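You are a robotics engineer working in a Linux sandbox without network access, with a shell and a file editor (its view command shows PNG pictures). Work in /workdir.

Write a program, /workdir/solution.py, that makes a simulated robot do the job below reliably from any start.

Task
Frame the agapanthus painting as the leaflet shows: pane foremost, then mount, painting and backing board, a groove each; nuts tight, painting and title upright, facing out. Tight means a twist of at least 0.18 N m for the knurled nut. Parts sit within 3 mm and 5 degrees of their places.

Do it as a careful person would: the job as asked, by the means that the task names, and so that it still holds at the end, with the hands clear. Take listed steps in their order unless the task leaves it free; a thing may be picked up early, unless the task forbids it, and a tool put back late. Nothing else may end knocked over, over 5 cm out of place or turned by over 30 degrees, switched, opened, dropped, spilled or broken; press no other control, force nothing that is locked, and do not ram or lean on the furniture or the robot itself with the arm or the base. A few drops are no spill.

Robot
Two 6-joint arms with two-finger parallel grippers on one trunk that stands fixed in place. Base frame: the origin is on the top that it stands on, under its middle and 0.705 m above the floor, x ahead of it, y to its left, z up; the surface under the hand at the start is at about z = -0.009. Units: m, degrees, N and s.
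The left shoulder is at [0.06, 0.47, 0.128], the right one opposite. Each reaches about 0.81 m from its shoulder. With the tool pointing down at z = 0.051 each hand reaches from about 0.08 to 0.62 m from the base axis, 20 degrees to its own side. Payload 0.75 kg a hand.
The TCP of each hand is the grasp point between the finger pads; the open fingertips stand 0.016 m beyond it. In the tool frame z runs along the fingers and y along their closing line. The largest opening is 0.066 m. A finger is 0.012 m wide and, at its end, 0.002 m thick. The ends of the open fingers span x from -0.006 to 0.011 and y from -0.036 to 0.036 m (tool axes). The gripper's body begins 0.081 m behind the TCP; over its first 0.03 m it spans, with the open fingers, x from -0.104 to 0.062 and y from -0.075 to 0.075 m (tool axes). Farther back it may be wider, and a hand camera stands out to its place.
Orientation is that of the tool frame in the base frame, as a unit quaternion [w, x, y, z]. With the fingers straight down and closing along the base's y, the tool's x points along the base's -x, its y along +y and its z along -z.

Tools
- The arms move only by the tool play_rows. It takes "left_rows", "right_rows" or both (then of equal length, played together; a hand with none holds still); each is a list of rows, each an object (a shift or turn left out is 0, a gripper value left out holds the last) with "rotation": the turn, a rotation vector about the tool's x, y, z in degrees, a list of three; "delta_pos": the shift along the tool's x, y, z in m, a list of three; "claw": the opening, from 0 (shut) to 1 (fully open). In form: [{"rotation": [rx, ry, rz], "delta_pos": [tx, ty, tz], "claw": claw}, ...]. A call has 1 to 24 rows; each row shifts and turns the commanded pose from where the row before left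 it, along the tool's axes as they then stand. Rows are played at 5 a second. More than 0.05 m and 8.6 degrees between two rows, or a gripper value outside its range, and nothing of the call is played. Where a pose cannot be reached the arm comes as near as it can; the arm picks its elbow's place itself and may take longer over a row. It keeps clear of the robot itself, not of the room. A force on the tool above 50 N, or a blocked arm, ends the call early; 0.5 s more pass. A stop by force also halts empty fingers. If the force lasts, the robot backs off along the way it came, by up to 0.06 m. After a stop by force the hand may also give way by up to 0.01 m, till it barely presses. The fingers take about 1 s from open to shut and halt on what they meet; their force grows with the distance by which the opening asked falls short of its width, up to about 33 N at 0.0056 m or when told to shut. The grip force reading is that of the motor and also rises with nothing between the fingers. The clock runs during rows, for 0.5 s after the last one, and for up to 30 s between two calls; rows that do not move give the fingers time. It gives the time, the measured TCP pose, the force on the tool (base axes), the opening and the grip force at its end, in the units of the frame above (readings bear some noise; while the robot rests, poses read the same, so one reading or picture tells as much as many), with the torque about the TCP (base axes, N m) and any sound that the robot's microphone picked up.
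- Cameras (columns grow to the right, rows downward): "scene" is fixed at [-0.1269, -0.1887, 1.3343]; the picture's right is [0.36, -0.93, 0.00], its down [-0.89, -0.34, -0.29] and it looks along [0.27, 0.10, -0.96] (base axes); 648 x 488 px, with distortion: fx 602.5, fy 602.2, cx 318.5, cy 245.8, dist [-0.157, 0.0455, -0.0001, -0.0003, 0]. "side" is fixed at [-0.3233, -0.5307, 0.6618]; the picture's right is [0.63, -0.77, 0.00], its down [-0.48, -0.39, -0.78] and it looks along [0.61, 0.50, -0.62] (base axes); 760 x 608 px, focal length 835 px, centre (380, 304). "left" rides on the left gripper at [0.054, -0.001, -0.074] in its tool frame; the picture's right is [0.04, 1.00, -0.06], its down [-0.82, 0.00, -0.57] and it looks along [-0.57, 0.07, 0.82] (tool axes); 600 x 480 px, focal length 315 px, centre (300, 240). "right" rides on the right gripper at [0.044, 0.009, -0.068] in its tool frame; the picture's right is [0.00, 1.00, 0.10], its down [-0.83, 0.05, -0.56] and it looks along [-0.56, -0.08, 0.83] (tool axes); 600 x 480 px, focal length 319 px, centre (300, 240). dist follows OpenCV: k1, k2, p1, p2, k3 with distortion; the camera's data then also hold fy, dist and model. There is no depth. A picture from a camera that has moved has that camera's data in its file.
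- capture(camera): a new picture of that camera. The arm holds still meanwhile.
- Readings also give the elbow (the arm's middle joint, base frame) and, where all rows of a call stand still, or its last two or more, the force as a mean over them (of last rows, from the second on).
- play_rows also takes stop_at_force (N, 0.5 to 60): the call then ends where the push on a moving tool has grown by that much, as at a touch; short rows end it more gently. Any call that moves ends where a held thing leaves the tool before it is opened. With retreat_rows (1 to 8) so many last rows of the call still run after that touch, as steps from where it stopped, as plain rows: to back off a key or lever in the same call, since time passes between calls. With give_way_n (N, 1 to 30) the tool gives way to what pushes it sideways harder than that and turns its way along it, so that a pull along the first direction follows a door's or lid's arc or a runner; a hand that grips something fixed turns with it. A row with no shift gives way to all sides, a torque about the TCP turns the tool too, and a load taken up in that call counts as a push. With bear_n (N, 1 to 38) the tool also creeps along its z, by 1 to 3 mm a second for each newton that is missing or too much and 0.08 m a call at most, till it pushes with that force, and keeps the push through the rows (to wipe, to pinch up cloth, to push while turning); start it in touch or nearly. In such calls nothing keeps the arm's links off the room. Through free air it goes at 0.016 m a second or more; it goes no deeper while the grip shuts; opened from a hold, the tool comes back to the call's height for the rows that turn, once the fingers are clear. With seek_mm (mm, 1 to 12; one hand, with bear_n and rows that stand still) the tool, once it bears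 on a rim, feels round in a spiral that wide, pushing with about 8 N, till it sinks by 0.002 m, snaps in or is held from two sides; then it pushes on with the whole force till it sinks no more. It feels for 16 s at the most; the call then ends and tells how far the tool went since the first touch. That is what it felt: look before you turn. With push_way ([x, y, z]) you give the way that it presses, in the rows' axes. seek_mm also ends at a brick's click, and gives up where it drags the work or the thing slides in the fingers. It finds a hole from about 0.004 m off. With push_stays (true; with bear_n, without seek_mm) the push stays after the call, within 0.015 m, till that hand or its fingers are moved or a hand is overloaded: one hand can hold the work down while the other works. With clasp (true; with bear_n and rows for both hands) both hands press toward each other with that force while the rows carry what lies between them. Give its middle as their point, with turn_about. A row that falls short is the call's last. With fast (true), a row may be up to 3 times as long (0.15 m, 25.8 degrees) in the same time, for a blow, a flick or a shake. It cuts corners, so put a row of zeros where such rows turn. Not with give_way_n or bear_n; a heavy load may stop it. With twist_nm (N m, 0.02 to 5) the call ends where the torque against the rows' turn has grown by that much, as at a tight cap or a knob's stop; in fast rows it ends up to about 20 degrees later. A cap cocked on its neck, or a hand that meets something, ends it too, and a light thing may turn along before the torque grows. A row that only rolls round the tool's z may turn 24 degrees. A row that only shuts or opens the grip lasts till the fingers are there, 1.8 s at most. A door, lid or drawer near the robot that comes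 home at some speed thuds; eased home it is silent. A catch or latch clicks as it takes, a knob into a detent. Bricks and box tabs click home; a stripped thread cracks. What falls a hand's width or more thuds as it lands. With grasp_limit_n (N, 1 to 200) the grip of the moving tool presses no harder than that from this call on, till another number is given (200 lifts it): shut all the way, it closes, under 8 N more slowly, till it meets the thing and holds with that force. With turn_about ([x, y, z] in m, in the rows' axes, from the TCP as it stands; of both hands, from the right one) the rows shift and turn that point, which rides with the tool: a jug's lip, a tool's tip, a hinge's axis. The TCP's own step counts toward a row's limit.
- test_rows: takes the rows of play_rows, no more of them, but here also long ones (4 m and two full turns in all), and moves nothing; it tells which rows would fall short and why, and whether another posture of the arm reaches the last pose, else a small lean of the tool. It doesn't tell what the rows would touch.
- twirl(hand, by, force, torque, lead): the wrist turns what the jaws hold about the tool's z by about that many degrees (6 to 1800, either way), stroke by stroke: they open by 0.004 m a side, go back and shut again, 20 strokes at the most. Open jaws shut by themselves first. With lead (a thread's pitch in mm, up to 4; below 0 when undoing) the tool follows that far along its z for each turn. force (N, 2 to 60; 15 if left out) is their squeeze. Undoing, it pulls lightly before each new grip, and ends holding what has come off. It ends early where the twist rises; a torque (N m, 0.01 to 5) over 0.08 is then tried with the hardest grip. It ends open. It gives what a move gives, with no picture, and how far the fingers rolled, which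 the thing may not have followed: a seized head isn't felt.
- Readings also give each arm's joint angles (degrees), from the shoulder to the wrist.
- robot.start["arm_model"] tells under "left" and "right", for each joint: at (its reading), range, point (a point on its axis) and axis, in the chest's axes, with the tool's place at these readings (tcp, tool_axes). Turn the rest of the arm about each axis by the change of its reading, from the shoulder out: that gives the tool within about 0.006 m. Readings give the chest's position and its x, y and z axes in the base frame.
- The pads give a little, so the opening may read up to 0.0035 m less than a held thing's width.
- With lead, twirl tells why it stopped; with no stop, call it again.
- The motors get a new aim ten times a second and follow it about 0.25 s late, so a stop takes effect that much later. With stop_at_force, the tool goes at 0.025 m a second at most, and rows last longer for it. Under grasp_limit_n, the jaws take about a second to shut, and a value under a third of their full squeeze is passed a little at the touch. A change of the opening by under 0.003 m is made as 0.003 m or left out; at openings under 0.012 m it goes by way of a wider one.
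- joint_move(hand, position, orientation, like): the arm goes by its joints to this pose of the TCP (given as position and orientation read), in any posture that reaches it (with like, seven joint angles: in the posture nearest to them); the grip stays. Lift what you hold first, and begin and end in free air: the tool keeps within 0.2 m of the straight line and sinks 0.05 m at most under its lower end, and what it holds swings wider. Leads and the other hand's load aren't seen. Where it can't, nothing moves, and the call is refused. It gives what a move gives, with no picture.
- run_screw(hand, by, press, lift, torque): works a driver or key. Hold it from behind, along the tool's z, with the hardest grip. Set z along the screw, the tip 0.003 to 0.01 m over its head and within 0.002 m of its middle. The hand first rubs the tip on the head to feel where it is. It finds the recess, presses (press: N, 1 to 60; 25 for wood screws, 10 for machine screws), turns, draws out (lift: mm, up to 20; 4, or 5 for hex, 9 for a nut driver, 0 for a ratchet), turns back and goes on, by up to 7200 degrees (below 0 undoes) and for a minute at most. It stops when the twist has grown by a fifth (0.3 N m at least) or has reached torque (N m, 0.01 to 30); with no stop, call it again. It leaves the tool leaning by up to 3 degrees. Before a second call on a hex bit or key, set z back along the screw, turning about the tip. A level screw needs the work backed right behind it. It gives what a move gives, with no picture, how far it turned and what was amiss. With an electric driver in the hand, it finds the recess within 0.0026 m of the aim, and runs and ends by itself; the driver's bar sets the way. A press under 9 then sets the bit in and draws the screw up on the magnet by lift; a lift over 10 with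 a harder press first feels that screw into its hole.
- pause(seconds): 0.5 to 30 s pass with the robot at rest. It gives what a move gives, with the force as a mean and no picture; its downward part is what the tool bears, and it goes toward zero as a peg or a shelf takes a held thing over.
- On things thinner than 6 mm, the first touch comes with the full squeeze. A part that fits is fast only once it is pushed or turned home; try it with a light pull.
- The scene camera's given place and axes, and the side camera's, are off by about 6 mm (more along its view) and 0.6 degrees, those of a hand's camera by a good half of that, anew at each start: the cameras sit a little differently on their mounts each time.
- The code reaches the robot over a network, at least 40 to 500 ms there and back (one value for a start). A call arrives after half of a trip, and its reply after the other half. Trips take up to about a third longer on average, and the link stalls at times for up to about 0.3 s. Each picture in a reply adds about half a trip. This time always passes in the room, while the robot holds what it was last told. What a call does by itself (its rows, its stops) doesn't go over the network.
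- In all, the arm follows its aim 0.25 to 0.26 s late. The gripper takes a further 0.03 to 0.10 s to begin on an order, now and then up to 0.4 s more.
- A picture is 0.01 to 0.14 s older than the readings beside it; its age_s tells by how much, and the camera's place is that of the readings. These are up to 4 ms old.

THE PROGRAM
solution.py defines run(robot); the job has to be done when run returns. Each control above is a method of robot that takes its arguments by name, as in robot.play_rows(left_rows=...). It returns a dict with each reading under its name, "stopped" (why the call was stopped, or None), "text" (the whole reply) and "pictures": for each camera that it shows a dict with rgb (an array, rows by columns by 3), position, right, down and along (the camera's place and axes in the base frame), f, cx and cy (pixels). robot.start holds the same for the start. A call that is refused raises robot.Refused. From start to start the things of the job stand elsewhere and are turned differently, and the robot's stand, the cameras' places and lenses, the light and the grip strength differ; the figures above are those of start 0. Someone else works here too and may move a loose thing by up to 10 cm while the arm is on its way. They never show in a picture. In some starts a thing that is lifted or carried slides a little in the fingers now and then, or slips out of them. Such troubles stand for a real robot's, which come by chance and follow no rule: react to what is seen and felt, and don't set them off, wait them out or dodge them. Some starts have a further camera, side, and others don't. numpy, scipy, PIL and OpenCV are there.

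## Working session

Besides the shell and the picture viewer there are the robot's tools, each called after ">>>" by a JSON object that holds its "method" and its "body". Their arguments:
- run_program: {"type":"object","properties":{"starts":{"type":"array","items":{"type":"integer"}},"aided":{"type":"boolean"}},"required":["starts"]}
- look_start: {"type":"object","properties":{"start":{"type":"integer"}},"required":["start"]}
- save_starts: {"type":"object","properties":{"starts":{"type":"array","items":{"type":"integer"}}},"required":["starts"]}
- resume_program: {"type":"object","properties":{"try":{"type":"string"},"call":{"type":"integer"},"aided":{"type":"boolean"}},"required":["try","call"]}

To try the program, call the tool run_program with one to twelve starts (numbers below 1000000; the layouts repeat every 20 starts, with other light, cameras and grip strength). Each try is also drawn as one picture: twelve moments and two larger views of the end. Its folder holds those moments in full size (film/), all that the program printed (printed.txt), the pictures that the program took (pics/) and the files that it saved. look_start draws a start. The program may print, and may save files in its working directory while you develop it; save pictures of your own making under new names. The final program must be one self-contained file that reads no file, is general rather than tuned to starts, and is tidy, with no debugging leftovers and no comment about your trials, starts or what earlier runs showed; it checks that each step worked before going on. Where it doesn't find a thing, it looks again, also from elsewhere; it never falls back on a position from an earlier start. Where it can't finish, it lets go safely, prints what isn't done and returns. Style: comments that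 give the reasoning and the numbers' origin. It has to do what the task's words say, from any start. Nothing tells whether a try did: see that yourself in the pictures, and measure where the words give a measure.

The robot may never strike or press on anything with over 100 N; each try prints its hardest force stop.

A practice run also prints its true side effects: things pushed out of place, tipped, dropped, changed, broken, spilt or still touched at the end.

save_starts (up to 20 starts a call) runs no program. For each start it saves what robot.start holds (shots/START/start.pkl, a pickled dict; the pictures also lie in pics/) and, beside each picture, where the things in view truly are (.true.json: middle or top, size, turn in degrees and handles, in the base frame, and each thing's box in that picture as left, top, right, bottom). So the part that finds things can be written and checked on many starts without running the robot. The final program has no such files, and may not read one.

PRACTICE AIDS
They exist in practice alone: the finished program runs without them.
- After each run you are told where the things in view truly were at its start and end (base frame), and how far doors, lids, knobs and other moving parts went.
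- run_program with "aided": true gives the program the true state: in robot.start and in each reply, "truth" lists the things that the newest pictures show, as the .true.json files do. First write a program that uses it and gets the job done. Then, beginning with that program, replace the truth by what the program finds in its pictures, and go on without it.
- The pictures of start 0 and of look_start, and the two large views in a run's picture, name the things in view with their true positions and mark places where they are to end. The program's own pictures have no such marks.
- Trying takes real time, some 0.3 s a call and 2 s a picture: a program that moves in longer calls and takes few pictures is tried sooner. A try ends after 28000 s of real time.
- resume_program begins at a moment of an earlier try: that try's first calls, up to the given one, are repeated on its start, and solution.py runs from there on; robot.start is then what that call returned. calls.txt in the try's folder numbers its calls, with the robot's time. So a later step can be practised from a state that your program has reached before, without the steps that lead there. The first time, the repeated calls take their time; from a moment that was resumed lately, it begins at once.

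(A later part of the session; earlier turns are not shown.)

>>> {"method": "run_program", "body": {"starts": [9], "aided": true}}

```text
start 9: the program ran to its end; ended at 130 s after 59 calls; force stops 0; side effects: none; picture: runs/007_start9/film.png
truly, at the start (base frame, m): standing frame middle [0.351, 0.026, 0.079], turned -96.0 degrees; acrylic pane middle [0.303, 0.276, 0.055], turned -87.0 degrees; blue window mount middle [0.329, -0.207, 0.055], turned -87.0 degrees; agapanthus painting middle [0.393, 0.28, 0.055], turned -87.0 degrees; backing board middle [0.416, -0.203, 0.055], turned -87.0 degrees; top rail middle [0.216, 0.055, 0.005], turned 53.0 degrees; title plate middle [0.257, -0.21, 0.012], turned -87.0 degrees; knurled nut middle [0.451, 0.284, 0.005], turned 162.0 degrees; knurled nut middle [0.193, -0.282, 0.005], turned -141.0 degrees
truly, at the end (base frame, m): standing frame middle [0.351, 0.026, 0.079], turned -96.0 degrees; acrylic pane middle [0.303, 0.276, 0.055], turned -87.0 degrees; blue window mount middle [0.329, -0.207, 0.055], turned -87.0 degrees; agapanthus painting middle [0.393, 0.28, 0.055], turned -87.0 degrees; backing board middle [0.416, -0.203, 0.055], turned -87.0 degrees; top rail middle [0.216, 0.055, 0.005], turned 53.0 degrees; title plate middle [0.257, -0.21, 0.012], turned -87.0 degrees; knurled nut middle [0.451, 0.284, 0.005], turned 162.0 degrees; knurled nut middle [0.193, -0.282, 0.005], turned -141.0 degrees; framing leaflet middle [0.622, 0.104, 0.132], turned -91.0 degrees
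```

```bash
cd /workdir && python3 -c "
import pickle,numpy as np
np.set_printoptions(precision=2,suppress=True,linewidth=220)
L=pickle.load(open('runs/007_start9/log.pkl','rb'))
for h in ('left','right'):
    a=np.array([l[2][h] for l in L if l[0] in('fine','wait')])
    for j in range(6): print(h,j,' '.join('%d'%round(v*100) for v in a[:,j]))
    for t in ('slow','fast','dith'):
        e=np.array([l[2][h]-l[1] for l in L if l[0]==t]); print(t,e.mean(0),e.std(0))
"
```

```text
left 0 -11 -4 -3 -3 13 14 14 12 14 17 17 33 32 34 34 41 39 39 43 43 77 89 115 115 115 115 115
left 1 -5 2 18 18 17 34 34 33 37 38 38 39 54 54 54 65 76 80 91 91 116 117 116 116 116 116 116
left 2 100 74 55 55 56 49 45 41 32 32 32 30 6 6 6 4 -3 -13 -25 -25 -44 -47 -46 -46 -46 -46 -46
left 3 -25 57 37 37 29 29 64 72 66 65 65 64 101 101 101 101 137 143 138 138 139 139 139 139 139 139 139
left 4 -36 -16 13 13 15 15 22 17 18 19 19 41 72 73 73 79 76 77 70 70 93 106 115 115 115 115 115
left 5 50 -31 -32 -32 -14 -12 -61 -66 -66 -64 -64 -53 -96 -95 -95 -92 -128 -129 -121 -121 -128 -124 -120 -120 -120 -120 -120
slow [-0.07 -0.11  0.76  0.11 -0.06 -0.01] [0.16 0.22 0.24 0.17 0.23 0.22]
fast [ 0.16 -0.34  0.91 -0.01 -0.11  0.15] [0.12 0.13 0.17 0.09 0.17 0.22]
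dith [0.39 0.76 0.49 0.06 0.02 0.11] [0.09 0.12 0.21 0.15 0.21 0.16]
right 0 -17 -10 -3 -3 3 20 21 21 21 27 28 28 28 27 27 35 53 55 58 58 58 60 64 98 99 99 99
right 1 11 13 19 31 39 41 39 39 39 62 66 72 72 90 90 90 91 110 121 122 122 123 136 138 138 138 138
right 2 66 63 60 56 52 42 45 45 45 10 2 6 6 -1 -2 -10 -12 -27 -31 -32 -32 -32 -37 -45 -44 -44 -44
right 3 -30 -22 8 13 14 5 5 5 5 8 50 51 51 51 51 49 55 52 89 89 89 94 92 85 85 85 85
right 4 13 13 8 17 24 37 32 32 32 64 66 64 64 77 78 82 86 103 100 105 105 107 116 122 122 122 122
right 5 16 14 -15 -29 -21 -25 -26 -26 -26 -27 -78 -76 -76 -84 -84 -87 -86 -88 -125 -124 -124 -132 -130 -127 -127 -127 -127
slow [-0.44 -0.04  1.19 -0.11 -0.18 -0.49] [0.1  0.15 0.34 0.17 0.31 0.24]
fast [-0.54 -0.28  1.7   0.03 -0.52 -0.76] [0.17 0.09 0.25 0.15 0.29 0.19]
dith [-0.48  0.67  1.19  0.21 -0.35 -1.  ] [0.07 0.12 0.2  0.14 0.2  0.21]
```

```bash
cd /workdir && ls -la . dev runs
```

```text
.:
total 44
drwxr-xr-x  8 agent agent 4096 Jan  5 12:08 .
drwxr-xr-x 22 root  root  4096 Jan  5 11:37 ..
drwxr-xr-x  2 agent agent 4096 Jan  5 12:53 dev
drwxr-xr-x  2 agent agent 4096 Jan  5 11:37 pics
drwxr-xr-x 12 agent agent 4096 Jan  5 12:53 runs
drwxr-xr-x 22 agent agent 4096 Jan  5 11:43 shots
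-rw-r--r--  1 agent agent 6297 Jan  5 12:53 solution.py
drwxr-xr-x  3 agent agent 4096 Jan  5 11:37 start0
drwxr-xr-x  2 agent agent 4096 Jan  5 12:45 v

dev:
total 3876
drwxr-xr-x 2 agent agent   4096 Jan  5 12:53 .
drwxr-xr-x 8 agent agent   4096 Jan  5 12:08 ..
-rw-r--r-- 1 agent agent  28306 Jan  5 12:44 cams0.pkl
-rw-r--r-- 1 agent agent   1249 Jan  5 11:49 exp1.py
-rw-r--r-- 1 agent agent   2225 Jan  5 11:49 exp2.py
-rw-r--r-- 1 agent agent   1836 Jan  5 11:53 exp3.py
-rw-r--r-- 1 agent agent   2188 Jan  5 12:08 exp4.py
-rw-r--r-- 1 agent agent   1785 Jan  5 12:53 exp5.py
-rw-r--r-- 1 agent agent 473108 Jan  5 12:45 fit0.pkl
-rw-r--r-- 1 agent agent 458824 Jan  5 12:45 fit1.pkl
-rw-r--r-- 1 agent agent 492006 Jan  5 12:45 fit16.pkl
-rw-r--r-- 1 agent agent 488115 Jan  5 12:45 fit7.pkl
-rw-r--r-- 1 agent agent 477468 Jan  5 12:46 fitb0.pkl
-rw-r--r-- 1 agent agent 459247 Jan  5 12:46 fitb1.pkl
-rw-r--r-- 1 agent agent 494928 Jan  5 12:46 fitb16.pkl
-rw-r--r-- 1 agent agent 490502 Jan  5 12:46 fitb7.pkl
-rw-r--r-- 1 agent agent   1217 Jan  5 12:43 id1.py
-rw-r--r-- 1 agent agent   3180 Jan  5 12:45 id2.py
-rw-r--r-- 1 agent agent   3346 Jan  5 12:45 id3.py
-rw-r--r-- 1 agent agent   2048 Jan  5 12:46 id4.py
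-rw-r--r-- 1 agent agent   2599 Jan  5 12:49 id5.py
-rw-r--r-- 1 agent agent   9587 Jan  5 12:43 ident.py
-rw-r--r-- 1 agent agent   2143 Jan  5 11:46 kin0.py
-rw-r--r-- 1 agent agent    736 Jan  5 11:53 mont.py
-rw-r--r-- 1 agent agent   2369 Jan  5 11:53 mv0.py
-rw-r--r-- 1 agent agent   1000 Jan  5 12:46 o1
-rw-r--r-- 1 agent agent   1017 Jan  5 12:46 o2
-rw-r--r-- 1 agent agent    505 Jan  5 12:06 pm.py

runs:
total 48
drwxr-xr-x 12 agent agent 4096 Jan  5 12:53 .
drwxr-xr-x  8 agent agent 4096 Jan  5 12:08 ..
drwxr-xr-x  4 agent agent 4096 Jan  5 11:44 002_start0
drwxr-xr-x  4 agent agent 4096 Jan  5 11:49 003_start0
drwxr-xr-x  4 agent agent 4096 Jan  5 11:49 003_start1
drwxr-xr-x  4 agent agent 4096 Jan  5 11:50 004_start0
drwxr-xr-x  4 agent agent 4096 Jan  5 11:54 005_start0
drwxr-xr-x  4 agent agent 4096 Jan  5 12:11 006_start0
drwxr-xr-x  4 agent agent 4096 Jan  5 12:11 006_start1
drwxr-xr-x  4 agent agent 4096 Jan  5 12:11 006_start16
drwxr-xr-x  4 agent agent 4096 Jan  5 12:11 006_start7
drwxr-xr-x  4 agent agent 4096 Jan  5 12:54 007_start9
```

```bash
cd /workdir && cat dev/kin0.py dev/mv0.py
```

```text
import numpy as np, pickle
from scipy.spatial.transform import Rotation as Rot
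SIDE = {'left': 1.0, 'right': -1.0}
def Rq(q): return Rot.from_quat([q[1],q[2],q[3],q[0]]).as_matrix()
def qR(R):
    x,y,z,w=Rot.from_matrix(R).as_quat(); return [float(w),float(x),float(y),float(z)]
def rz(a): c,s=np.cos(a),np.sin(a); return np.array([[c,-s,0],[s,c,0],[0,0,1.]])
def ry(a): c,s=np.cos(a),np.sin(a); return np.array([[c,0,s],[0,1.,0],[-s,0,c]])
def rx(a): c,s=np.cos(a),np.sin(a); return np.array([[1.,0,0],[0,c,-s],[0,s,c]])
def pose(R,p):
    T=np.eye(4); T[:3,:3]=R; T[:3,3]=p; return T
UP=np.array([0.05955,0,0.3]); FORE=0.3; HAND=0.1997
def signs(hand): s=-SIDE[hand]; return np.array([s,1,1,s,1,s])
def q_of(hand,r): return np.radians(np.delete(r[hand+'_joint angles'],2))*signs(hand)
def like(hand,q): return [float(v) for v in np.insert(np.degrees(q*signs(hand)),2,0)]
def fk(hand,q):
    R=rz(q[0])@ry(q[1]); p=np.array([0.06,0.47*SIDE[hand],0.128])+R@UP
    R=R@ry(q[2]); p=p+R[:,2]*FORE
    R=R@rz(q[3])@ry(q[4])@rz(q[5])
    return pose(R,p+R[:,2]*HAND)
def ik(hand,T,flip=False):
    w=T[:3,3]-HAND*T[:3,2]-[0.06,0.47*SIDE[hand],0.128]
    a=np.linalg.norm(UP); off=np.arctan2(UP[0],UP[2]); d=np.linalg.norm(w)
    c=(d*d-a*a-FORE*FORE)/(2*a*FORE)
    if abs(c)>1: return None
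    e=np.arccos(c)
    q0=np.arctan2(w[1],w[0])
    q1=np.arctan2(np.hypot(w[0],w[1]),w[2])-np.arctan2(FORE*np.sin(e),a+FORE*np.cos(e))-off
    q2=e+off
    M=(rz(q0)@ry(q1+q2)).T@T[:3,:3]
    s=-1 if flip else 1
    return np.array([q0,q1,q2,np.arctan2(s*M[1,2],s*M[0,2]),s*np.arccos(np.clip(M[2,2],-1,1)),np.arctan2(s*M[2,1],-s*M[2,0])])
def T_of(hand,r): return pose(Rq(r[hand+'_orientation']),r[hand+'_position'])
def row(A,B):
    D=np.linalg.inv(A)@B
    return {'delta_pos':[float(v) for v in D[:3,3]],'rotation':[float(v) for v in np.degrees(Rot.from_matrix(D[:3,:3]).as_rotvec())]}
def tool(yaw,tilt,p):
    """tool x (camera side) heading yaw; fingers lean by tilt toward that side"""
    return pose(rz(np.radians(yaw))@ry(-np.radians(tilt))@np.diag([1.,-1,-1]),p)
def cam_T(p): return pose(np.c_[p['right'],p['down'],p['along']],p['position'])
LAG_UP=np.radians([-0.15,0.0,-0.05,-0.25,-0.2,-0.2]); LAG_DN=np.radians([0.15,1.95,0.75,0.25,0.25,0.2])
class Mv:
    def __init__(s,robot):
        s.robot=robot; s.r=robot.start; s.log=[]
        s.q={h:q_of(h,s.r) for h in SIDE}; s.cmd={h:T_of(h,s.r) for h in SIDE}
        s.C={h:np.linalg.inv(T_of(h,s.r))@cam_T(s.r['pictures'][h]) for h in SIDE}
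        s.lag={h:np.zeros(6) for h in SIDE}
    def play(s,h,qs,claw=None,**kw):
        rows=[]
        for q in qs:
            d=q-s.q[h]; s.lag[h]=np.where(d>1e-5,LAG_UP,np.where(d<-1e-5,LAG_DN,s.lag[h])); s.q[h]=q
            T=fk(h,q-s.lag[h]); rows.append(row(s.cmd[h],T)); s.cmd[h]=T
        if claw is not None: rows[0]['claw']=claw
        for i in range(0,len(rows),24):
            s.r=s.robot.play_rows(**{h+'_rows':rows[i:i+24]},**kw)
            if s.r['stopped']:
                print('STOP',s.r['stopped']); s.cmd[h]=T_of(h,s.r); s.q[h]=q_of(h,s.r); return False
        return True
    def joint(s,h,T,claw=None):
        q=ik(h,T)
        if q is None: print('no ik'); return False
        q0=s.q[h]; n=1
        while True:
            Ts=[fk(h,q0+(q-q0)*i/n) for i in range(n+1)]
            rr=[row(a,b) for a,b in zip(Ts,Ts[1:])]
            if max(np.linalg.norm(r['delta_pos']) for r in rr)<0.028 and max(np.linalg.norm(r['rotation']) for r in rr)<5.3: break
            n+=1
        return s.play(h,[q0+(q-q0)*i/n for i in range(1,n+1)],claw)
    def line(s,h,T,step=0.01,**kw):
        A=fk(h,s.q[h]); w=Rot.from_matrix(T[:3,:3]@A[:3,:3].T).as_rotvec(); d=T[:3,3]-A[:3,3]
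        n=int(max(np.linalg.norm(d)/step,np.linalg.norm(w)/(step*5)))+1
        return s.play(h,[ik(h,pose(Rot.from_rotvec(w*i/n).as_matrix()@A[:3,:3],A[:3,3]+d*i/n)) for i in range(1,n+1)],**kw)
    def claw(s,h,c,**kw):
        s.r=s.robot.play_rows(**{h+'_rows':[{'claw':c},{},{}]},**kw)
    def show(s,h,name=''):
        r=s.r; print(name,h,r['clock'],'dq',np.degrees(q_of(h,r)-s.q[h]),'dp',(r[h+'_position']-fk(h,s.q[h])[:3,3])*1e3,'F',r[h+'_ft_force'],r[h+'_moment'],r[h+'_gripper_width'],r[h+'_grip_force'],[ (k,v) for k,v in r.items() if 'sound' in k or 'heard' in k])
    def snap(s,cam,name=''):
        c=s.robot.capture(camera=cam)
        s.log.append((name,cam,{k:v for k,v in s.r.items() if k!='pictures'},c['pictures'][cam]))
        return c
    def save(s): pickle.dump(s.log,open('log.pkl','wb'))
```

```bash
cd /workdir && cat dev/ident.py
```

```text
"""offline identification of part dimensions + true camera poses"""
exec(open('/workdir/dev/kin0.py').read())
import cv2, sys
np.set_printoptions(precision=2,suppress=True,linewidth=200)
D=dict(bx=110,by=47.5,bz=16,po=92,pi=68,gb=76,y0=-12,y1=24,pz=132,sz=27,lz=35,ly=-8,sx=84,sy=6,stz=161,str=2.2,
 g0=-4.6,gp=7.1,gm=3.0,gw=2.0,tx=29,ty0=-31,ty1=-27,
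 rx=87,ry=58,rz=18,rsx=76.5,rs0=42.7,rs1=47.3,rsc=60,rscr=3.2,rscz=18.5,
 hx=43,hy=12,hz=13,hsc=37,hscr=3.1,hscz=13.5,
 lx=92,lyy=18,lzz=18,lh=84,lhr=3.5, shx=75,shz=105,sht=1.5,nr=12.3,nz=18,mwx=55,mw0=17,mw1=88,tix=28,tiz=24)
def box(x0,x1,y0,y1,z0,z1): return [[min(x0,x1),min(y0,y1),z0],[max(x0,x1),max(y0,y1),z1]]
def rect(x0,x1,y0,y1,z):
    p=[(x0,y0,z),(x1,y0,z),(x1,y1,z),(x0,y1,z)]; return [(p[i],p[(i+1)%4]) for i in range(4)]
def ups(x0,x1,y0,y1,z0,z1): return [((x,y,z0),(x,y,z1)) for x in(x0,x1) for y in(y0,y1)]
def ring(x,y,z,r,n=8):
    r=r/np.cos(np.pi/n); p=[(x+r*np.cos(a),y+r*np.sin(a),z) for a in np.arange(n+1)*2*np.pi/n]; return list(zip(p,p[1:]))
def shapes(D):
    class d: pass
    for k,v in D.items(): setattr(d,k,v)
    S={}
    E=rect(-d.bx,d.bx,-d.by,d.by,d.bz)+ups(-d.bx,d.bx,-d.by,d.by,0,d.bz)+rect(-d.bx,d.bx,-d.by,d.by,0); B=[box(-d.bx,d.bx,-d.by,d.by,0,d.bz),box(-d.pi,d.pi,d.y0,d.y1,d.bz,d.sz),box(-d.pi,d.pi,d.y0,d.ly,d.bz,d.lz)]
    E+=rect(-d.tx,d.tx,d.ty0,d.ty1,d.bz)+rect(-d.po,d.po,d.y0,d.y1,d.bz)
    E+=[((-d.pi,y,z),(d.pi,y,z)) for y,z in((d.y1,d.sz),(d.y0,d.lz),(d.ly,d.lz))]
    for s in(1,-1):
        B+=[box(s*d.pi,s*d.po,d.y0,d.y1,d.bz,d.pz),box(s*d.sx-3,s*d.sx+3,d.sy-3,d.sy+3,d.pz,d.stz)]
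        E+=ups(s*d.pi,s*d.po,d.y0,d.y1,d.lz,d.pz)+[((s*d.po,d.y0,d.pz),(s*d.po,d.y1,d.pz))]+[((s*d.pi,y,d.pz),(s*d.po,y,d.pz)) for y in(d.y0,d.y1)]
        E+=ring(s*d.sx,d.sy,d.stz,d.str)
        for i in range(4):
            y=d.g0+i*d.gp
            E+=[((s*d.gb,y-d.gm,d.pz),(s*d.gb,y+d.gm,d.pz))]+[((s*d.pi,y+t*d.gw,d.lz+5),(s*d.pi,y+t*d.gw,d.pz-12)) for t in(1,-1)]
        E+=[((s*d.pi,y,d.pz),(s*d.gb,y,d.pz)) for y in(d.g0-d.gm,d.g0+3*d.gp+d.gm)]
    S['frame']=E,B
    E=rect(-d.rx,d.rx,-d.ry,d.ry,d.rz)+ups(-d.rx,d.rx,-d.ry,d.ry,0,d.rz)+rect(-d.rx,d.rx,-d.ry,d.ry,0)
    for s in(1,-1): E+=ring(s*d.rsc,0,d.rscz,d.rscr)+rect(-d.rsx,d.rsx,s*d.rs0,s*d.rs1,d.rz)
    S['rack']=E,[box(-d.rx,d.rx,-d.ry,d.ry,0,d.rz)]
    S['holder']=rect(-d.hx,d.hx,-d.hy,d.hy,d.hz)+ups(-d.hx,d.hx,-d.hy,d.hy,0,d.hz)+rect(-d.hx,d.hx,-d.hy,d.hy,0)+ring(d.hsc,0,d.hscz,d.hscr)+ring(-d.hsc,0,d.hscz,d.hscr),[box(-d.hx,d.hx,-d.hy,d.hy,0,d.hz)]
    S['rail']=rect(-d.lx,d.lx,-d.lyy,d.lyy,d.lzz)+ups(-d.lx,d.lx,-d.lyy,d.lyy,0,d.lzz)+rect(-d.lx,d.lx,-d.lyy,d.lyy,0)+ring(d.lh,0,d.lzz,d.lhr)+ring(-d.lh,0,d.lzz,d.lhr),[box(-d.lx,d.lx,-d.lyy,d.lyy,0,d.lzz)]
    S['sheet']=rect(-d.shx,d.shx,-d.sht,d.sht,d.shz)+ups(-d.shx,d.shx,-d.sht,d.sht,0,d.shz),[box(-d.shx,d.shx,-d.sht,d.sht,0,d.shz)]
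    S['title']=rect(-d.tix,d.tix,-d.sht,d.sht,d.tiz)+ups(-d.tix,d.tix,-d.sht,d.sht,0,d.tiz),[box(-d.tix,d.tix,-d.sht,d.sht,0,d.tiz)]
    return {k:(np.array(e,float)/1e3,np.array(b,float)/1e3) for k,(e,b) in S.items()}
def expT(v): return pose(Rot.from_rotvec(v[3:]).as_matrix(),v[:3])
def project(p,P):
    x=P[...,0]/P[...,2]; y=P[...,1]/P[...,2]
    if 'dist' in p:
        k1,k2,p1,p2,k3=p['dist']; r=x*x+y*y; g=1+r*(k1+r*(k2+r*k3))
        x,y=x*g+2*p1*x*y+p2*(r+2*x*x),y*g+p1*(r+2*y*y)+2*p2*x*y
    return np.stack([p['f']*x+p['cx']-.5,p.get('fy',p['f'])*y+p['cy']-.5],-1)
def ap(T,P): return P@T[:3,:3].T+T[:3,3]
def prep(p):
    im=p['rgb'].astype(np.float32)
    M=np.array([[.3,.59,.11],[.7,-.59,-.11],[-.3,-.59,.89]],np.float32)
    im=cv2.GaussianBlur(im@M.T,(0,0),0.7)
    p['gx']=cv2.Scharr(im,-1,1,0,scale=1/32); p['gy']=cv2.Scharr(im,-1,0,1,scale=1/32)
def hidden(c,P,B):
    d=P-c; d=np.where(abs(d)<1e-9,1e-9,d)
    t0=(B[None,:,0]+2e-4-c)/d[:,None]; t1=(B[None,:,1]-2e-4-c)/d[:,None]
    lo=np.minimum(t0,t1).max(2); hi=np.maximum(t0,t1).min(2)
    return ((lo<hi)&(lo<1)&(hi>0)).any(1)
def samples(p,Ms,kinds,S,mask):
    out=[]; Hh,W=mask.shape
    for o,(M,k) in enumerate(zip(Ms,kinds)):
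        E=S[k][0]; Ec=ap(M,E); ok=(Ec[...,2]>0.03).all(1)
        L=np.linalg.norm(np.diff(project(p,Ec),axis=1)[:,0],axis=1); n=np.where(ok&(L>2.0),np.clip(np.round(L/7-0.3),1,60),0).astype(int)
        e=np.repeat(np.arange(len(E)),n)
        if not len(e): continue
        t=np.concatenate([(np.arange(m)+0.7)/(m+0.4) for m in n])
        P=Ec[e,0]*(1-t[:,None])+Ec[e,1]*t[:,None]; u=project(p,P); tg=project(p,P+1e-3*(Ec[e,1]-Ec[e,0]))-u; tg/=np.linalg.norm(tg,axis=1)[:,None]
        ok=(u>3).all(1)&(u<[W-4,Hh-4]).all(1)
        ok[ok]=~mask[u[ok,1].astype(int),u[ok,0].astype(int)]
        for M2,k2 in zip(Ms,kinds):
            I=np.linalg.inv(M2); ok&=~hidden(I[:3,3],ap(I,P),S[k2][1])
        out.append(np.c_[np.full(len(e),o),e,t,u,tg,np.minimum(L[e]/n[e]/3.5,2)][ok])
    return np.vstack(out)
def profile(p,s,R):
    u=s[:,3:5]; tg=s[:,5:7]; n=np.c_[-tg[:,1],tg[:,0]]; off=np.arange(-R,R+.1,0.5); d=0
    for a in(-1,0,1):
        g=((u+a*s[:,7:8]*tg)[:,None]+off[None,:,None]*n[:,None]).astype(np.float32)
        d=d+cv2.remap(p['gx'],g,None,cv2.INTER_CUBIC)*n[:,None,None,0]+cv2.remap(p['gy'],g,None,cv2.INTER_CUBIC)*n[:,None,None,1]
    m=np.linalg.norm(d,axis=2)/3
    a,b,c=m[:,:-4],m[:,2:-2],m[:,4:]; pk=(b>=m[:,1:-3])&(b>m[:,3:-1])&(b>2.5)&(2*b>a+c)
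    pos=off[2:-2]+np.clip((c-a)/np.maximum(2*(2*b-a-c),1e-6),-.5,.5)
    return n,pos,np.where(pk,b,0)
def finger_mask(p,C,w):
    m=np.zeros(p['rgb'].shape[:2],np.uint8); I=np.linalg.inv(C)
    for s in(1,-1):
        P=np.array([(x,s*(w/2+y),z) for xs,ys,z in(((-.007,.011),(-.003,.005),.019),((-.02,.022),(-.001,.018),-.02),((-.03,.03),(0,.03),-.045)) for x in xs for y in ys])
        cv2.fillConvexPoly(m,cv2.convexHull(project(p,ap(I,P)).astype(np.int32)),1)
    return cv2.dilate(m,np.ones((15,15)))>0
def edge_dist(p,mask):
    gx,gy=p['gx'],p['gy']; a=(gx*gx).sum(2); b=(gy*gy).sum(2); c=(gx*gy).sum(2)
    th=0.5*np.arctan2(2*c,a-b); m=np.sqrt(a+b)
    e=(cv2.Canny((m*np.cos(th)*20).astype(np.int16),(m*np.sin(th)*20).astype(np.int16),80,160,L2gradient=True)>0)&~mask
    return np.array([cv2.distanceTransform((~(e&(np.cos(2*(th-k*np.pi/8))>np.cos(np.radians(40))))).astype(np.uint8),cv2.DIST_L2,3) for k in range(8)])
def acquire(p,s,J,mask,rng):
    Dm=edge_dist(p,mask); u=s[:,3:5]; k=np.round(np.arctan2(s[:,5],-s[:,6])/(np.pi/8)).astype(int)%8
    n=J.shape[2]; Z=rng.normal(size=(3000,n)); Hh,W=mask.shape
    A=np.einsum('sij,sik->jk',J,J)/len(u)
    for sg in(10,7,5,3.5,2.5,1.8,1.4):
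        U=np.round(u+(Z@J.reshape(-1,n).T).reshape(len(Z),-1,2)).astype(int); x=U[...,0].clip(0,W-1); y=U[...,1].clip(0,Hh-1)
        v=np.where(mask[y,x]|(x!=U[...,0])|(y!=U[...,1]),0.4,1/(1+(Dm[k,y,x]/sg)**2)).mean(1)-0.001*(Z**2).sum(1)
        best=Z[np.argsort(-v)[:30]]
        L=np.linalg.cholesky(np.linalg.inv(A/(0.4*sg)**2+np.eye(n)*3))
        Z=np.vstack([best,np.repeat(best,30,0)+rng.normal(size=(900,n))@L.T])
    return best[0],v.max()
class Start:
        L=pickle.load(open(path,'rb')); tr=L[-1][2]; s.L=[l for l in L[:-1] if l[1] in SIDE]; s.tr=tr
        g=lambda n:[t for t in tr if n in t['name']][0]
        F=g('standing'); s.sc=(F['size'][0]/.22+g('rail')['size'][0]/.184+g('pane')['size'][0]/.15)/3; s.sz=(F['size'][2]/.161+g('pane')['size'][2]/.105)/2; z=F['foot_top_z'][0]
        P=lambda c,yaw,z:pose(rz(np.radians(yaw)),[c[0],c[1],z])
        sh=sorted([g(n) for n in('pane','mount','painting','backing')],key=lambda t:t['centre'][1])
        s.kinds=['frame','rail','holder','rack','rack']+['sheet']*4+['title']
        s.T=[P(F['centre'],F['yaw'],z),P(g('rail')['centre'],g('rail')['yaw'],z),P(g('title')['centre'],g('title')['yaw'],z)]+[P(np.mean([a['centre'],b['centre']],0),a['yaw'],z) for a,b in(sh[:2],sh[2:])]+[P(t['centre'],t['yaw'],t['foot_top_z'][0]) for t in sh+[g('title')]]
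        for i in range(4):
            r=s.T[3+i//2]; l=np.linalg.inv(r)@s.T[5+i]; y=l[1,3]; y0=np.sign(y)*0.045*s.sc
            s.T[5+i]=r@pose(rx(-(y-y0)/0.052),[0,y0,l[2,3]])
        s.T0=[t.copy() for t in s.T]
        s.cam=[cam_T(l[3]) for l in s.L]; s.good=[True]*len(s.L)
        s.C={h:np.mean([np.linalg.inv(T_of(h,l[2]))@cam_T(l[3]) for l in s.L if l[1]==h],0) for h in SIDE}
    def Ms(s,i): return [np.linalg.inv(s.cam[i])@T@np.diag([s.sc,s.sc,s.sz,1]) for T in s.T]
    def mask(s,i): l=s.L[i]; return finger_mask(l[3],s.C[l[1]],l[2][l[1]+'_gripper_width'])
def local(sm,kinds,S):
    P=np.zeros((len(sm),3))
    for o,k in enumerate(kinds):
        w=sm[:,0]==o; E=S[k][0][sm[w,1].astype(int)]; t=sm[w,2:3]; P[w]=E[:,0]*(1-t)+E[:,1]*t
    return P
def campts(sm,Ms,P): M=np.array(Ms)[sm[:,0].astype(int)]; return np.einsum('nij,nj->ni',M[:,:3,:3],P)+M[:,:3,3]
def dproj(p,Pc): return np.stack([(project(p,Pc+1e-6*e)-project(p,Pc))/1e-6 for e in np.eye(3)],2)
def twistJ(P): return np.concatenate([np.broadcast_to(np.eye(3),(len(P),3,3)),np.stack([np.cross(e,P) for e in np.eye(3)],2)],2)
def match(pos,st,sg):
    sc=np.where(st>0,np.log(np.minimum(st,15)+1e-6)-0.5*(pos/sg)**2,-1e9); j=sc.argmax(1); i=np.arange(len(j))
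    return pos[i,j],st[i,j]>0
def draw(p,sm,r=None,k=2):
    im=cv2.resize(p['rgb'][:,:,::-1],None,fx=k,fy=k,interpolation=cv2.INTER_CUBIC); im=(255*(im/255.)**0.7).astype(np.uint8)
    for i,s in enumerate(sm):
        a=((s[3:5]+.5-s[5:7]*s[7]*.8)*k-.5)*16; b=((s[3:5]+.5+s[5:7]*s[7]*.8)*k-.5)*16
        cv2.line(im,tuple(a.astype(int)),tuple(b.astype(int)),(0,255,0) if r is None or abs(r[i])<0.7 else (0,0,255),1,cv2.LINE_AA,4)
    return im
```

View /workdir/start0/pics/000_scene.png

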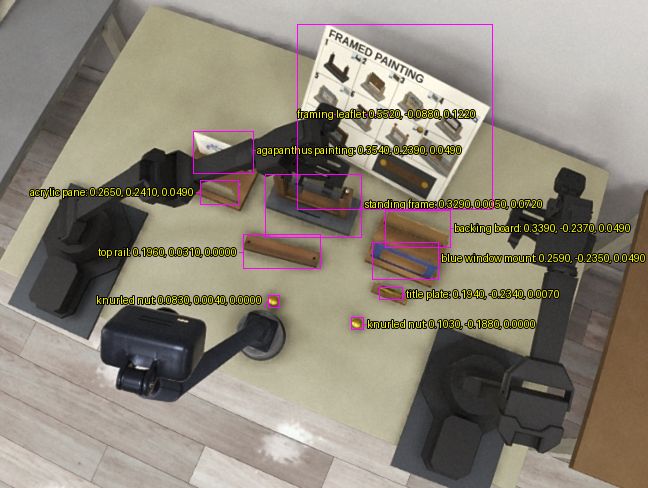

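View /workdir/start0/pics/000_side.png

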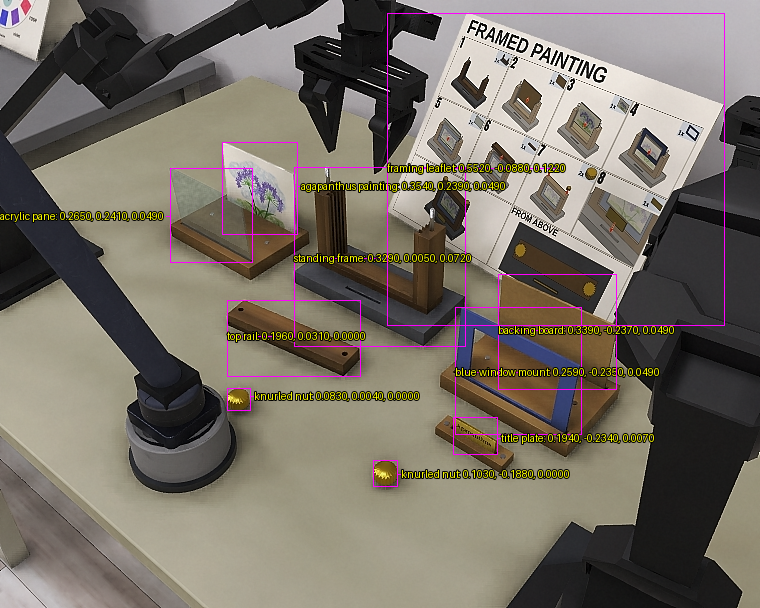

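```bash
cd /workdir && cat dev/mont.py dev/pm.py dev/exp4.py && ls runs/006_start0 runs/006_start0/pics | head -70; cat shots/0/pics/*scene.true.json | head -c 2500
```

```text
import pickle,cv2,numpy as np,sys
def mont(ims,out,cols=3,size=(600,480)):
    ims=[cv2.resize(i,size,interpolation=cv2.INTER_AREA) for i in ims]
    while len(ims)%cols: ims.append(ims[0]*0)
    cv2.imwrite(out,np.vstack([np.hstack(ims[i:i+cols]) for i in range(0,len(ims),cols)]))
if __name__=='__main__':
    L=pickle.load(open(f'/workdir/runs/{sys.argv[1]}/log.pkl','rb'))
    idx=eval(sys.argv[2]) if len(sys.argv)>2 else range(len(L))
    ims=[]
    for i in idx:
        n,h,r,p=L[i][:4]
        im=p['rgb'][:,:,::-1].copy(); cv2.putText(im,f'{i} {h} {n}',(5,20),0,0.7,(0,0,255),2); ims.append(im)
    mont(ims,'/workdir/v/m.png',*( [int(sys.argv[3]),(1800//int(sys.argv[3]),1440//int(sys.argv[3]))] if len(sys.argv)>3 else []))
import sys,glob,cv2,os
sys.path.insert(0,'/workdir/dev')
from mont import mont
fs=sorted(glob.glob(f'/workdir/runs/{sys.argv[1]}*/pics/*.png'))
fs=[f for f in fs if not os.path.basename(f).startswith('000')]
idx=eval(sys.argv[2]) if len(sys.argv)>2 else range(len(fs))
ims=[]
for i in idx:
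    im=cv2.imread(fs[i]); cv2.putText(im,os.path.basename(fs[i]),(5,20),0,0.7,(0,0,255),2); ims.append(im)
c=int(sys.argv[3]) if len(sys.argv)>3 else 3
mont(ims,'/workdir/v/m.png',c,(1800//max(c,3),1440//max(c,3)))
SPH=np.array([(0,s*0.035,0.01,0.006) for s in(1,-1)]+[(x,s*0.045,-0.04,0.016) for s in(1,-1) for x in (-.015,.012)]+[(0,y,-0.085,0.028) for y in(-.055,-.028,0,.028,.055)]+[(.05,0,-.075,.02),(0,0,-.12,.04),(0,0,-.16,.04),(0,0,-.2,.04),(-.083,0,-.108,.034)])
def run(robot):
    np.set_printoptions(precision=1,suppress=True,linewidth=200)
    m=Mv(robot); tr=robot.start['truth']; rng=np.random.default_rng(1)
    boxes=[(np.array(t['centre']),rz(np.radians(t['yaw'])),np.array(t['size'])/2) for t in tr]+[(np.array([-0.03,0,0.3]),np.eye(3),np.array([0.08,0.05,0.4]))]
    def clear(h,q):
        T=fk(h,q); c=SPH[:,:3]@T[:3,:3].T+T[:3,3]
        return min([(np.linalg.norm(np.maximum(np.abs((c-b)@R)-e,0),axis=1)-SPH[:,3]).min() for b,R,e in boxes]+[(c[:,2]-SPH[:,3]).min()])
    F=[t for t in tr if t['name']=='standing frame'][0]
    try:
      for h in SIDE:
        T=tool(180,0,[0.28,0.45*SIDE[h],0.28]); m.joint(h,T); q=ik(h,T)
        m.r=robot.joint_move(hand=h,position=[float(v) for v in T[:3,3]],orientation=qR(T[:3,:3]),like=like(h,q)); m.cmd[h]=T; m.q[h]=q
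      m.snap('scene')
      for h in SIDE:
        n=0; home=m.q[h].copy()
        while n<18:
            tg=np.array(F['centre'])+[rng.uniform(-.06,.03),SIDE[h]*rng.uniform(0,0.25 if n%2 else 0.05),-0.02]
            T=tool(rng.uniform(-180,180),rng.uniform(-35,45),[0,0,0]); T[:3,:3]=T[:3,:3]@rx(rng.uniform(-.3,.3)); c=T@m.C[h]
            T[:3,3]=tg-rng.uniform(0.17,0.3)*c[:3,2]-c[:3,3]
            q=ik(h,T)
            if q is None: continue
            d=np.degrees(q)
            if not(-60<d[1]<60 and 25<d[2]<150 and abs(d[3])<100 and 20<d[4]<120 and abs(d[5])<168): continue
            if min(clear(h,a+(q-a)*t) for t in np.linspace(0,1,25) for a in (m.q[h],home))<0.03: continue
            m.joint(h,T); m.r=robot.pause(seconds=0.7); m.show(h); m.snap(h,str(n)); n+=1
            if n in (3,9):
                for sg in (1,-1):
                    m.play(h,[q+sg*np.radians(1.0),q+sg*np.radians(2.0),q+sg*np.radians(1.0),q,q,q,q]); m.r=robot.pause(seconds=0.7); m.show(h,'back'); m.snap(h,f'{n}b{sg}')
        m.joint(h,fk(h,home))
    finally:
        m.log.append(('truth',None,tr,None)); m.save()
runs/006_start0:
calls.txt
film
film.png
log.pkl
pics
printed.txt
solution.py

runs/006_start0/pics:
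000_left.json
000_left.png
000_right.json
000_right.png
000_scene.json
000_scene.png
000_side.json
000_side.png
006_scene.json
006_scene.png
010_left.json
010_left.png
013_left.json
013_left.png
017_left.json
017_left.png
020_left.json
020_left.png
024_left.json
024_left.png
029_left.json
029_left.png
033_left.json
033_left.png
038_left.json
038_left.png
045_left.json
045_left.png
051_left.json
051_left.png
056_left.json
056_left.png
060_left.json
060_left.png
063_left.json
063_left.png
067_left.json
067_left.png
071_left.json
071_left.png
074_left.json
074_left.png
078_left.json
078_left.png
082_left.json
082_left.png
085_left.json
085_left.png
089_left.json
089_left.png
092_left.json
092_left.png
096_left.json
096_left.png
101_right.json
101_right.png
104_right.json
104_right.png
107_right.json
107_right.png
{"time_s": 0.0, "things": [{"name": "standing frame", "centre": [0.329, 0.005, 0.072], "size": [0.207, 0.089, 0.162], "yaw": -89.0, "tilt": 0, "foot_top_z": [-0.009, 0.153], "box": [265, 174, 361, 237]}, {"name": "acrylic pane", "centre": [0.265, 0.241, 0.049], "size": [0.141, 0.003, 0.106], "yaw": -91.0, "tilt": 2, "foot_top_z": [-0.004, 0.102], "box": [200, 180, 238, 204]}, {"name": "blue window mount", "centre": [0.259, -0.235, 0.049], "size": [0.141, 0.003, 0.106], "yaw": -91.0, "tilt": 2, "foot_top_z": [-0.004, 0.102], "box": [372, 242, 438, 279]}, {"name": "agapanthus painting", "centre": [0.354, 0.239, 0.049], "size": [0.141, 0.003, 0.106], "yaw": -91.0, "tilt": 3, "foot_top_z": [-0.004, 0.102], "box": [193, 131, 253, 173]}, {"name": "backing board", "centre": [0.339, -0.237, 0.049], "size": [0.141, 0.003, 0.106], "yaw": -91.0, "tilt": 2, "foot_top_z": [-0.004, 0.102], "box": [385, 210, 450, 247]}, {"name": "top rail", "centre": [0.196, 0.031, 0.0], "size":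 [0.173, 0.034, 0.018], "yaw": -83.0, "tilt": 0, "foot_top_z": [-0.009, 0.009], "box": [243, 234, 320, 268]}, {"name": "title plate", "centre": [0.194, -0.234, 0.007], "size": [0.053, 0.003, 0.024], "yaw": -91.0, "tilt": 0, "foot_top_z": [-0.005, 0.019], "box": [379, 287, 402, 299]}, {"name": "knurled nut", "centre": [0.083, 0.004, 0.0], "size": [0.023, 0.023, 0.018], "yaw": 54.0, "tilt": 0, "foot_top_z": [-0.009, 0.009], "box": [268, 295, 279, 307]}, {"name": "knurled nut", "centre": [0.103, -0.188, 0.0], "size": [0.023, 0.023, 0.018], "yaw": -159.0, "tilt": 0, "foot_top_z": [-0.009, 0.009], "box": [351, 317, 363, 329]}, {"name": "framing leaflet", "centre": [0.552, -0.088, 0.122], "size": [0.388, 0.19, 0.263], "yaw": -100.0, "tilt": 0, "foot_top_z": [-0.009, 0.254], "box": [297, 24, 492, 209]}]}
```

```bash
cd /workdir && cat > dev/lay.py <<'E'
import json,glob,numpy as np,cv2
ims=[]
for s in range(20):
    th={}
    for f in glob.glob(f'shots/{s}/pics/*.true.json'):
        d=json.load(open(f))
        d=d['things'] if isinstance(d,dict) and 'things' in d else d
        for t in d: th[(t['name'],tuple(np.round(t['centre'][:2],3)))]=t
    im=np.full((300,400,3),255,np.uint8)
    P=lambda x,y:(int(200-y*330),int(280-x*330))
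    for h in(.47,-.47):
        cv2.circle(im,P(.06,h),int(.08*330),(0,0,0),1); cv2.circle(im,P(.06,h),int(.5*330),(200,200,200),1)
    cv2.circle(im,P(0,0),int(.055*330),(0,0,0),1)
    for t in th.values():
        c=np.array(t['centre'][:2]); a=np.radians(t.get('yaw',0)); R=np.array([[np.cos(a),-np.sin(a)],[np.sin(a),np.cos(a)]]); sx,sy=t['size'][:2]
        n=t['name']; col=(0,0,255) if 'standing' in n else (0,150,200) if 'nut' in n else (0,120,0) if 'rail' in n else (200,0,0) if 'leaflet' not in n else (128,128,128)
        pts=[P(*(c+R@[i*sx/2,j*sy/2])) for i,j in((1,1),(1,-1),(-1,-1),(-1,1))]
        cv2.polylines(im,[np.array(pts)],True,col,2)
        if 'standing' in n: cv2.arrowedLine(im,P(*c),P(*(c+R@[0,-.07])),col,1)
    cv2.putText(im,str(s),(5,20),0,.7,(0,0,0),2); cv2.rectangle(im,(0,0),(399,299),(0,0,0))
    ims.append(im)
cv2.imwrite('v/lay.png',np.vstack([np.hstack(ims[i:i+5]) for i in range(0,20,5)]))
E
python3 dev/lay.py
```

```text
(no output)
```

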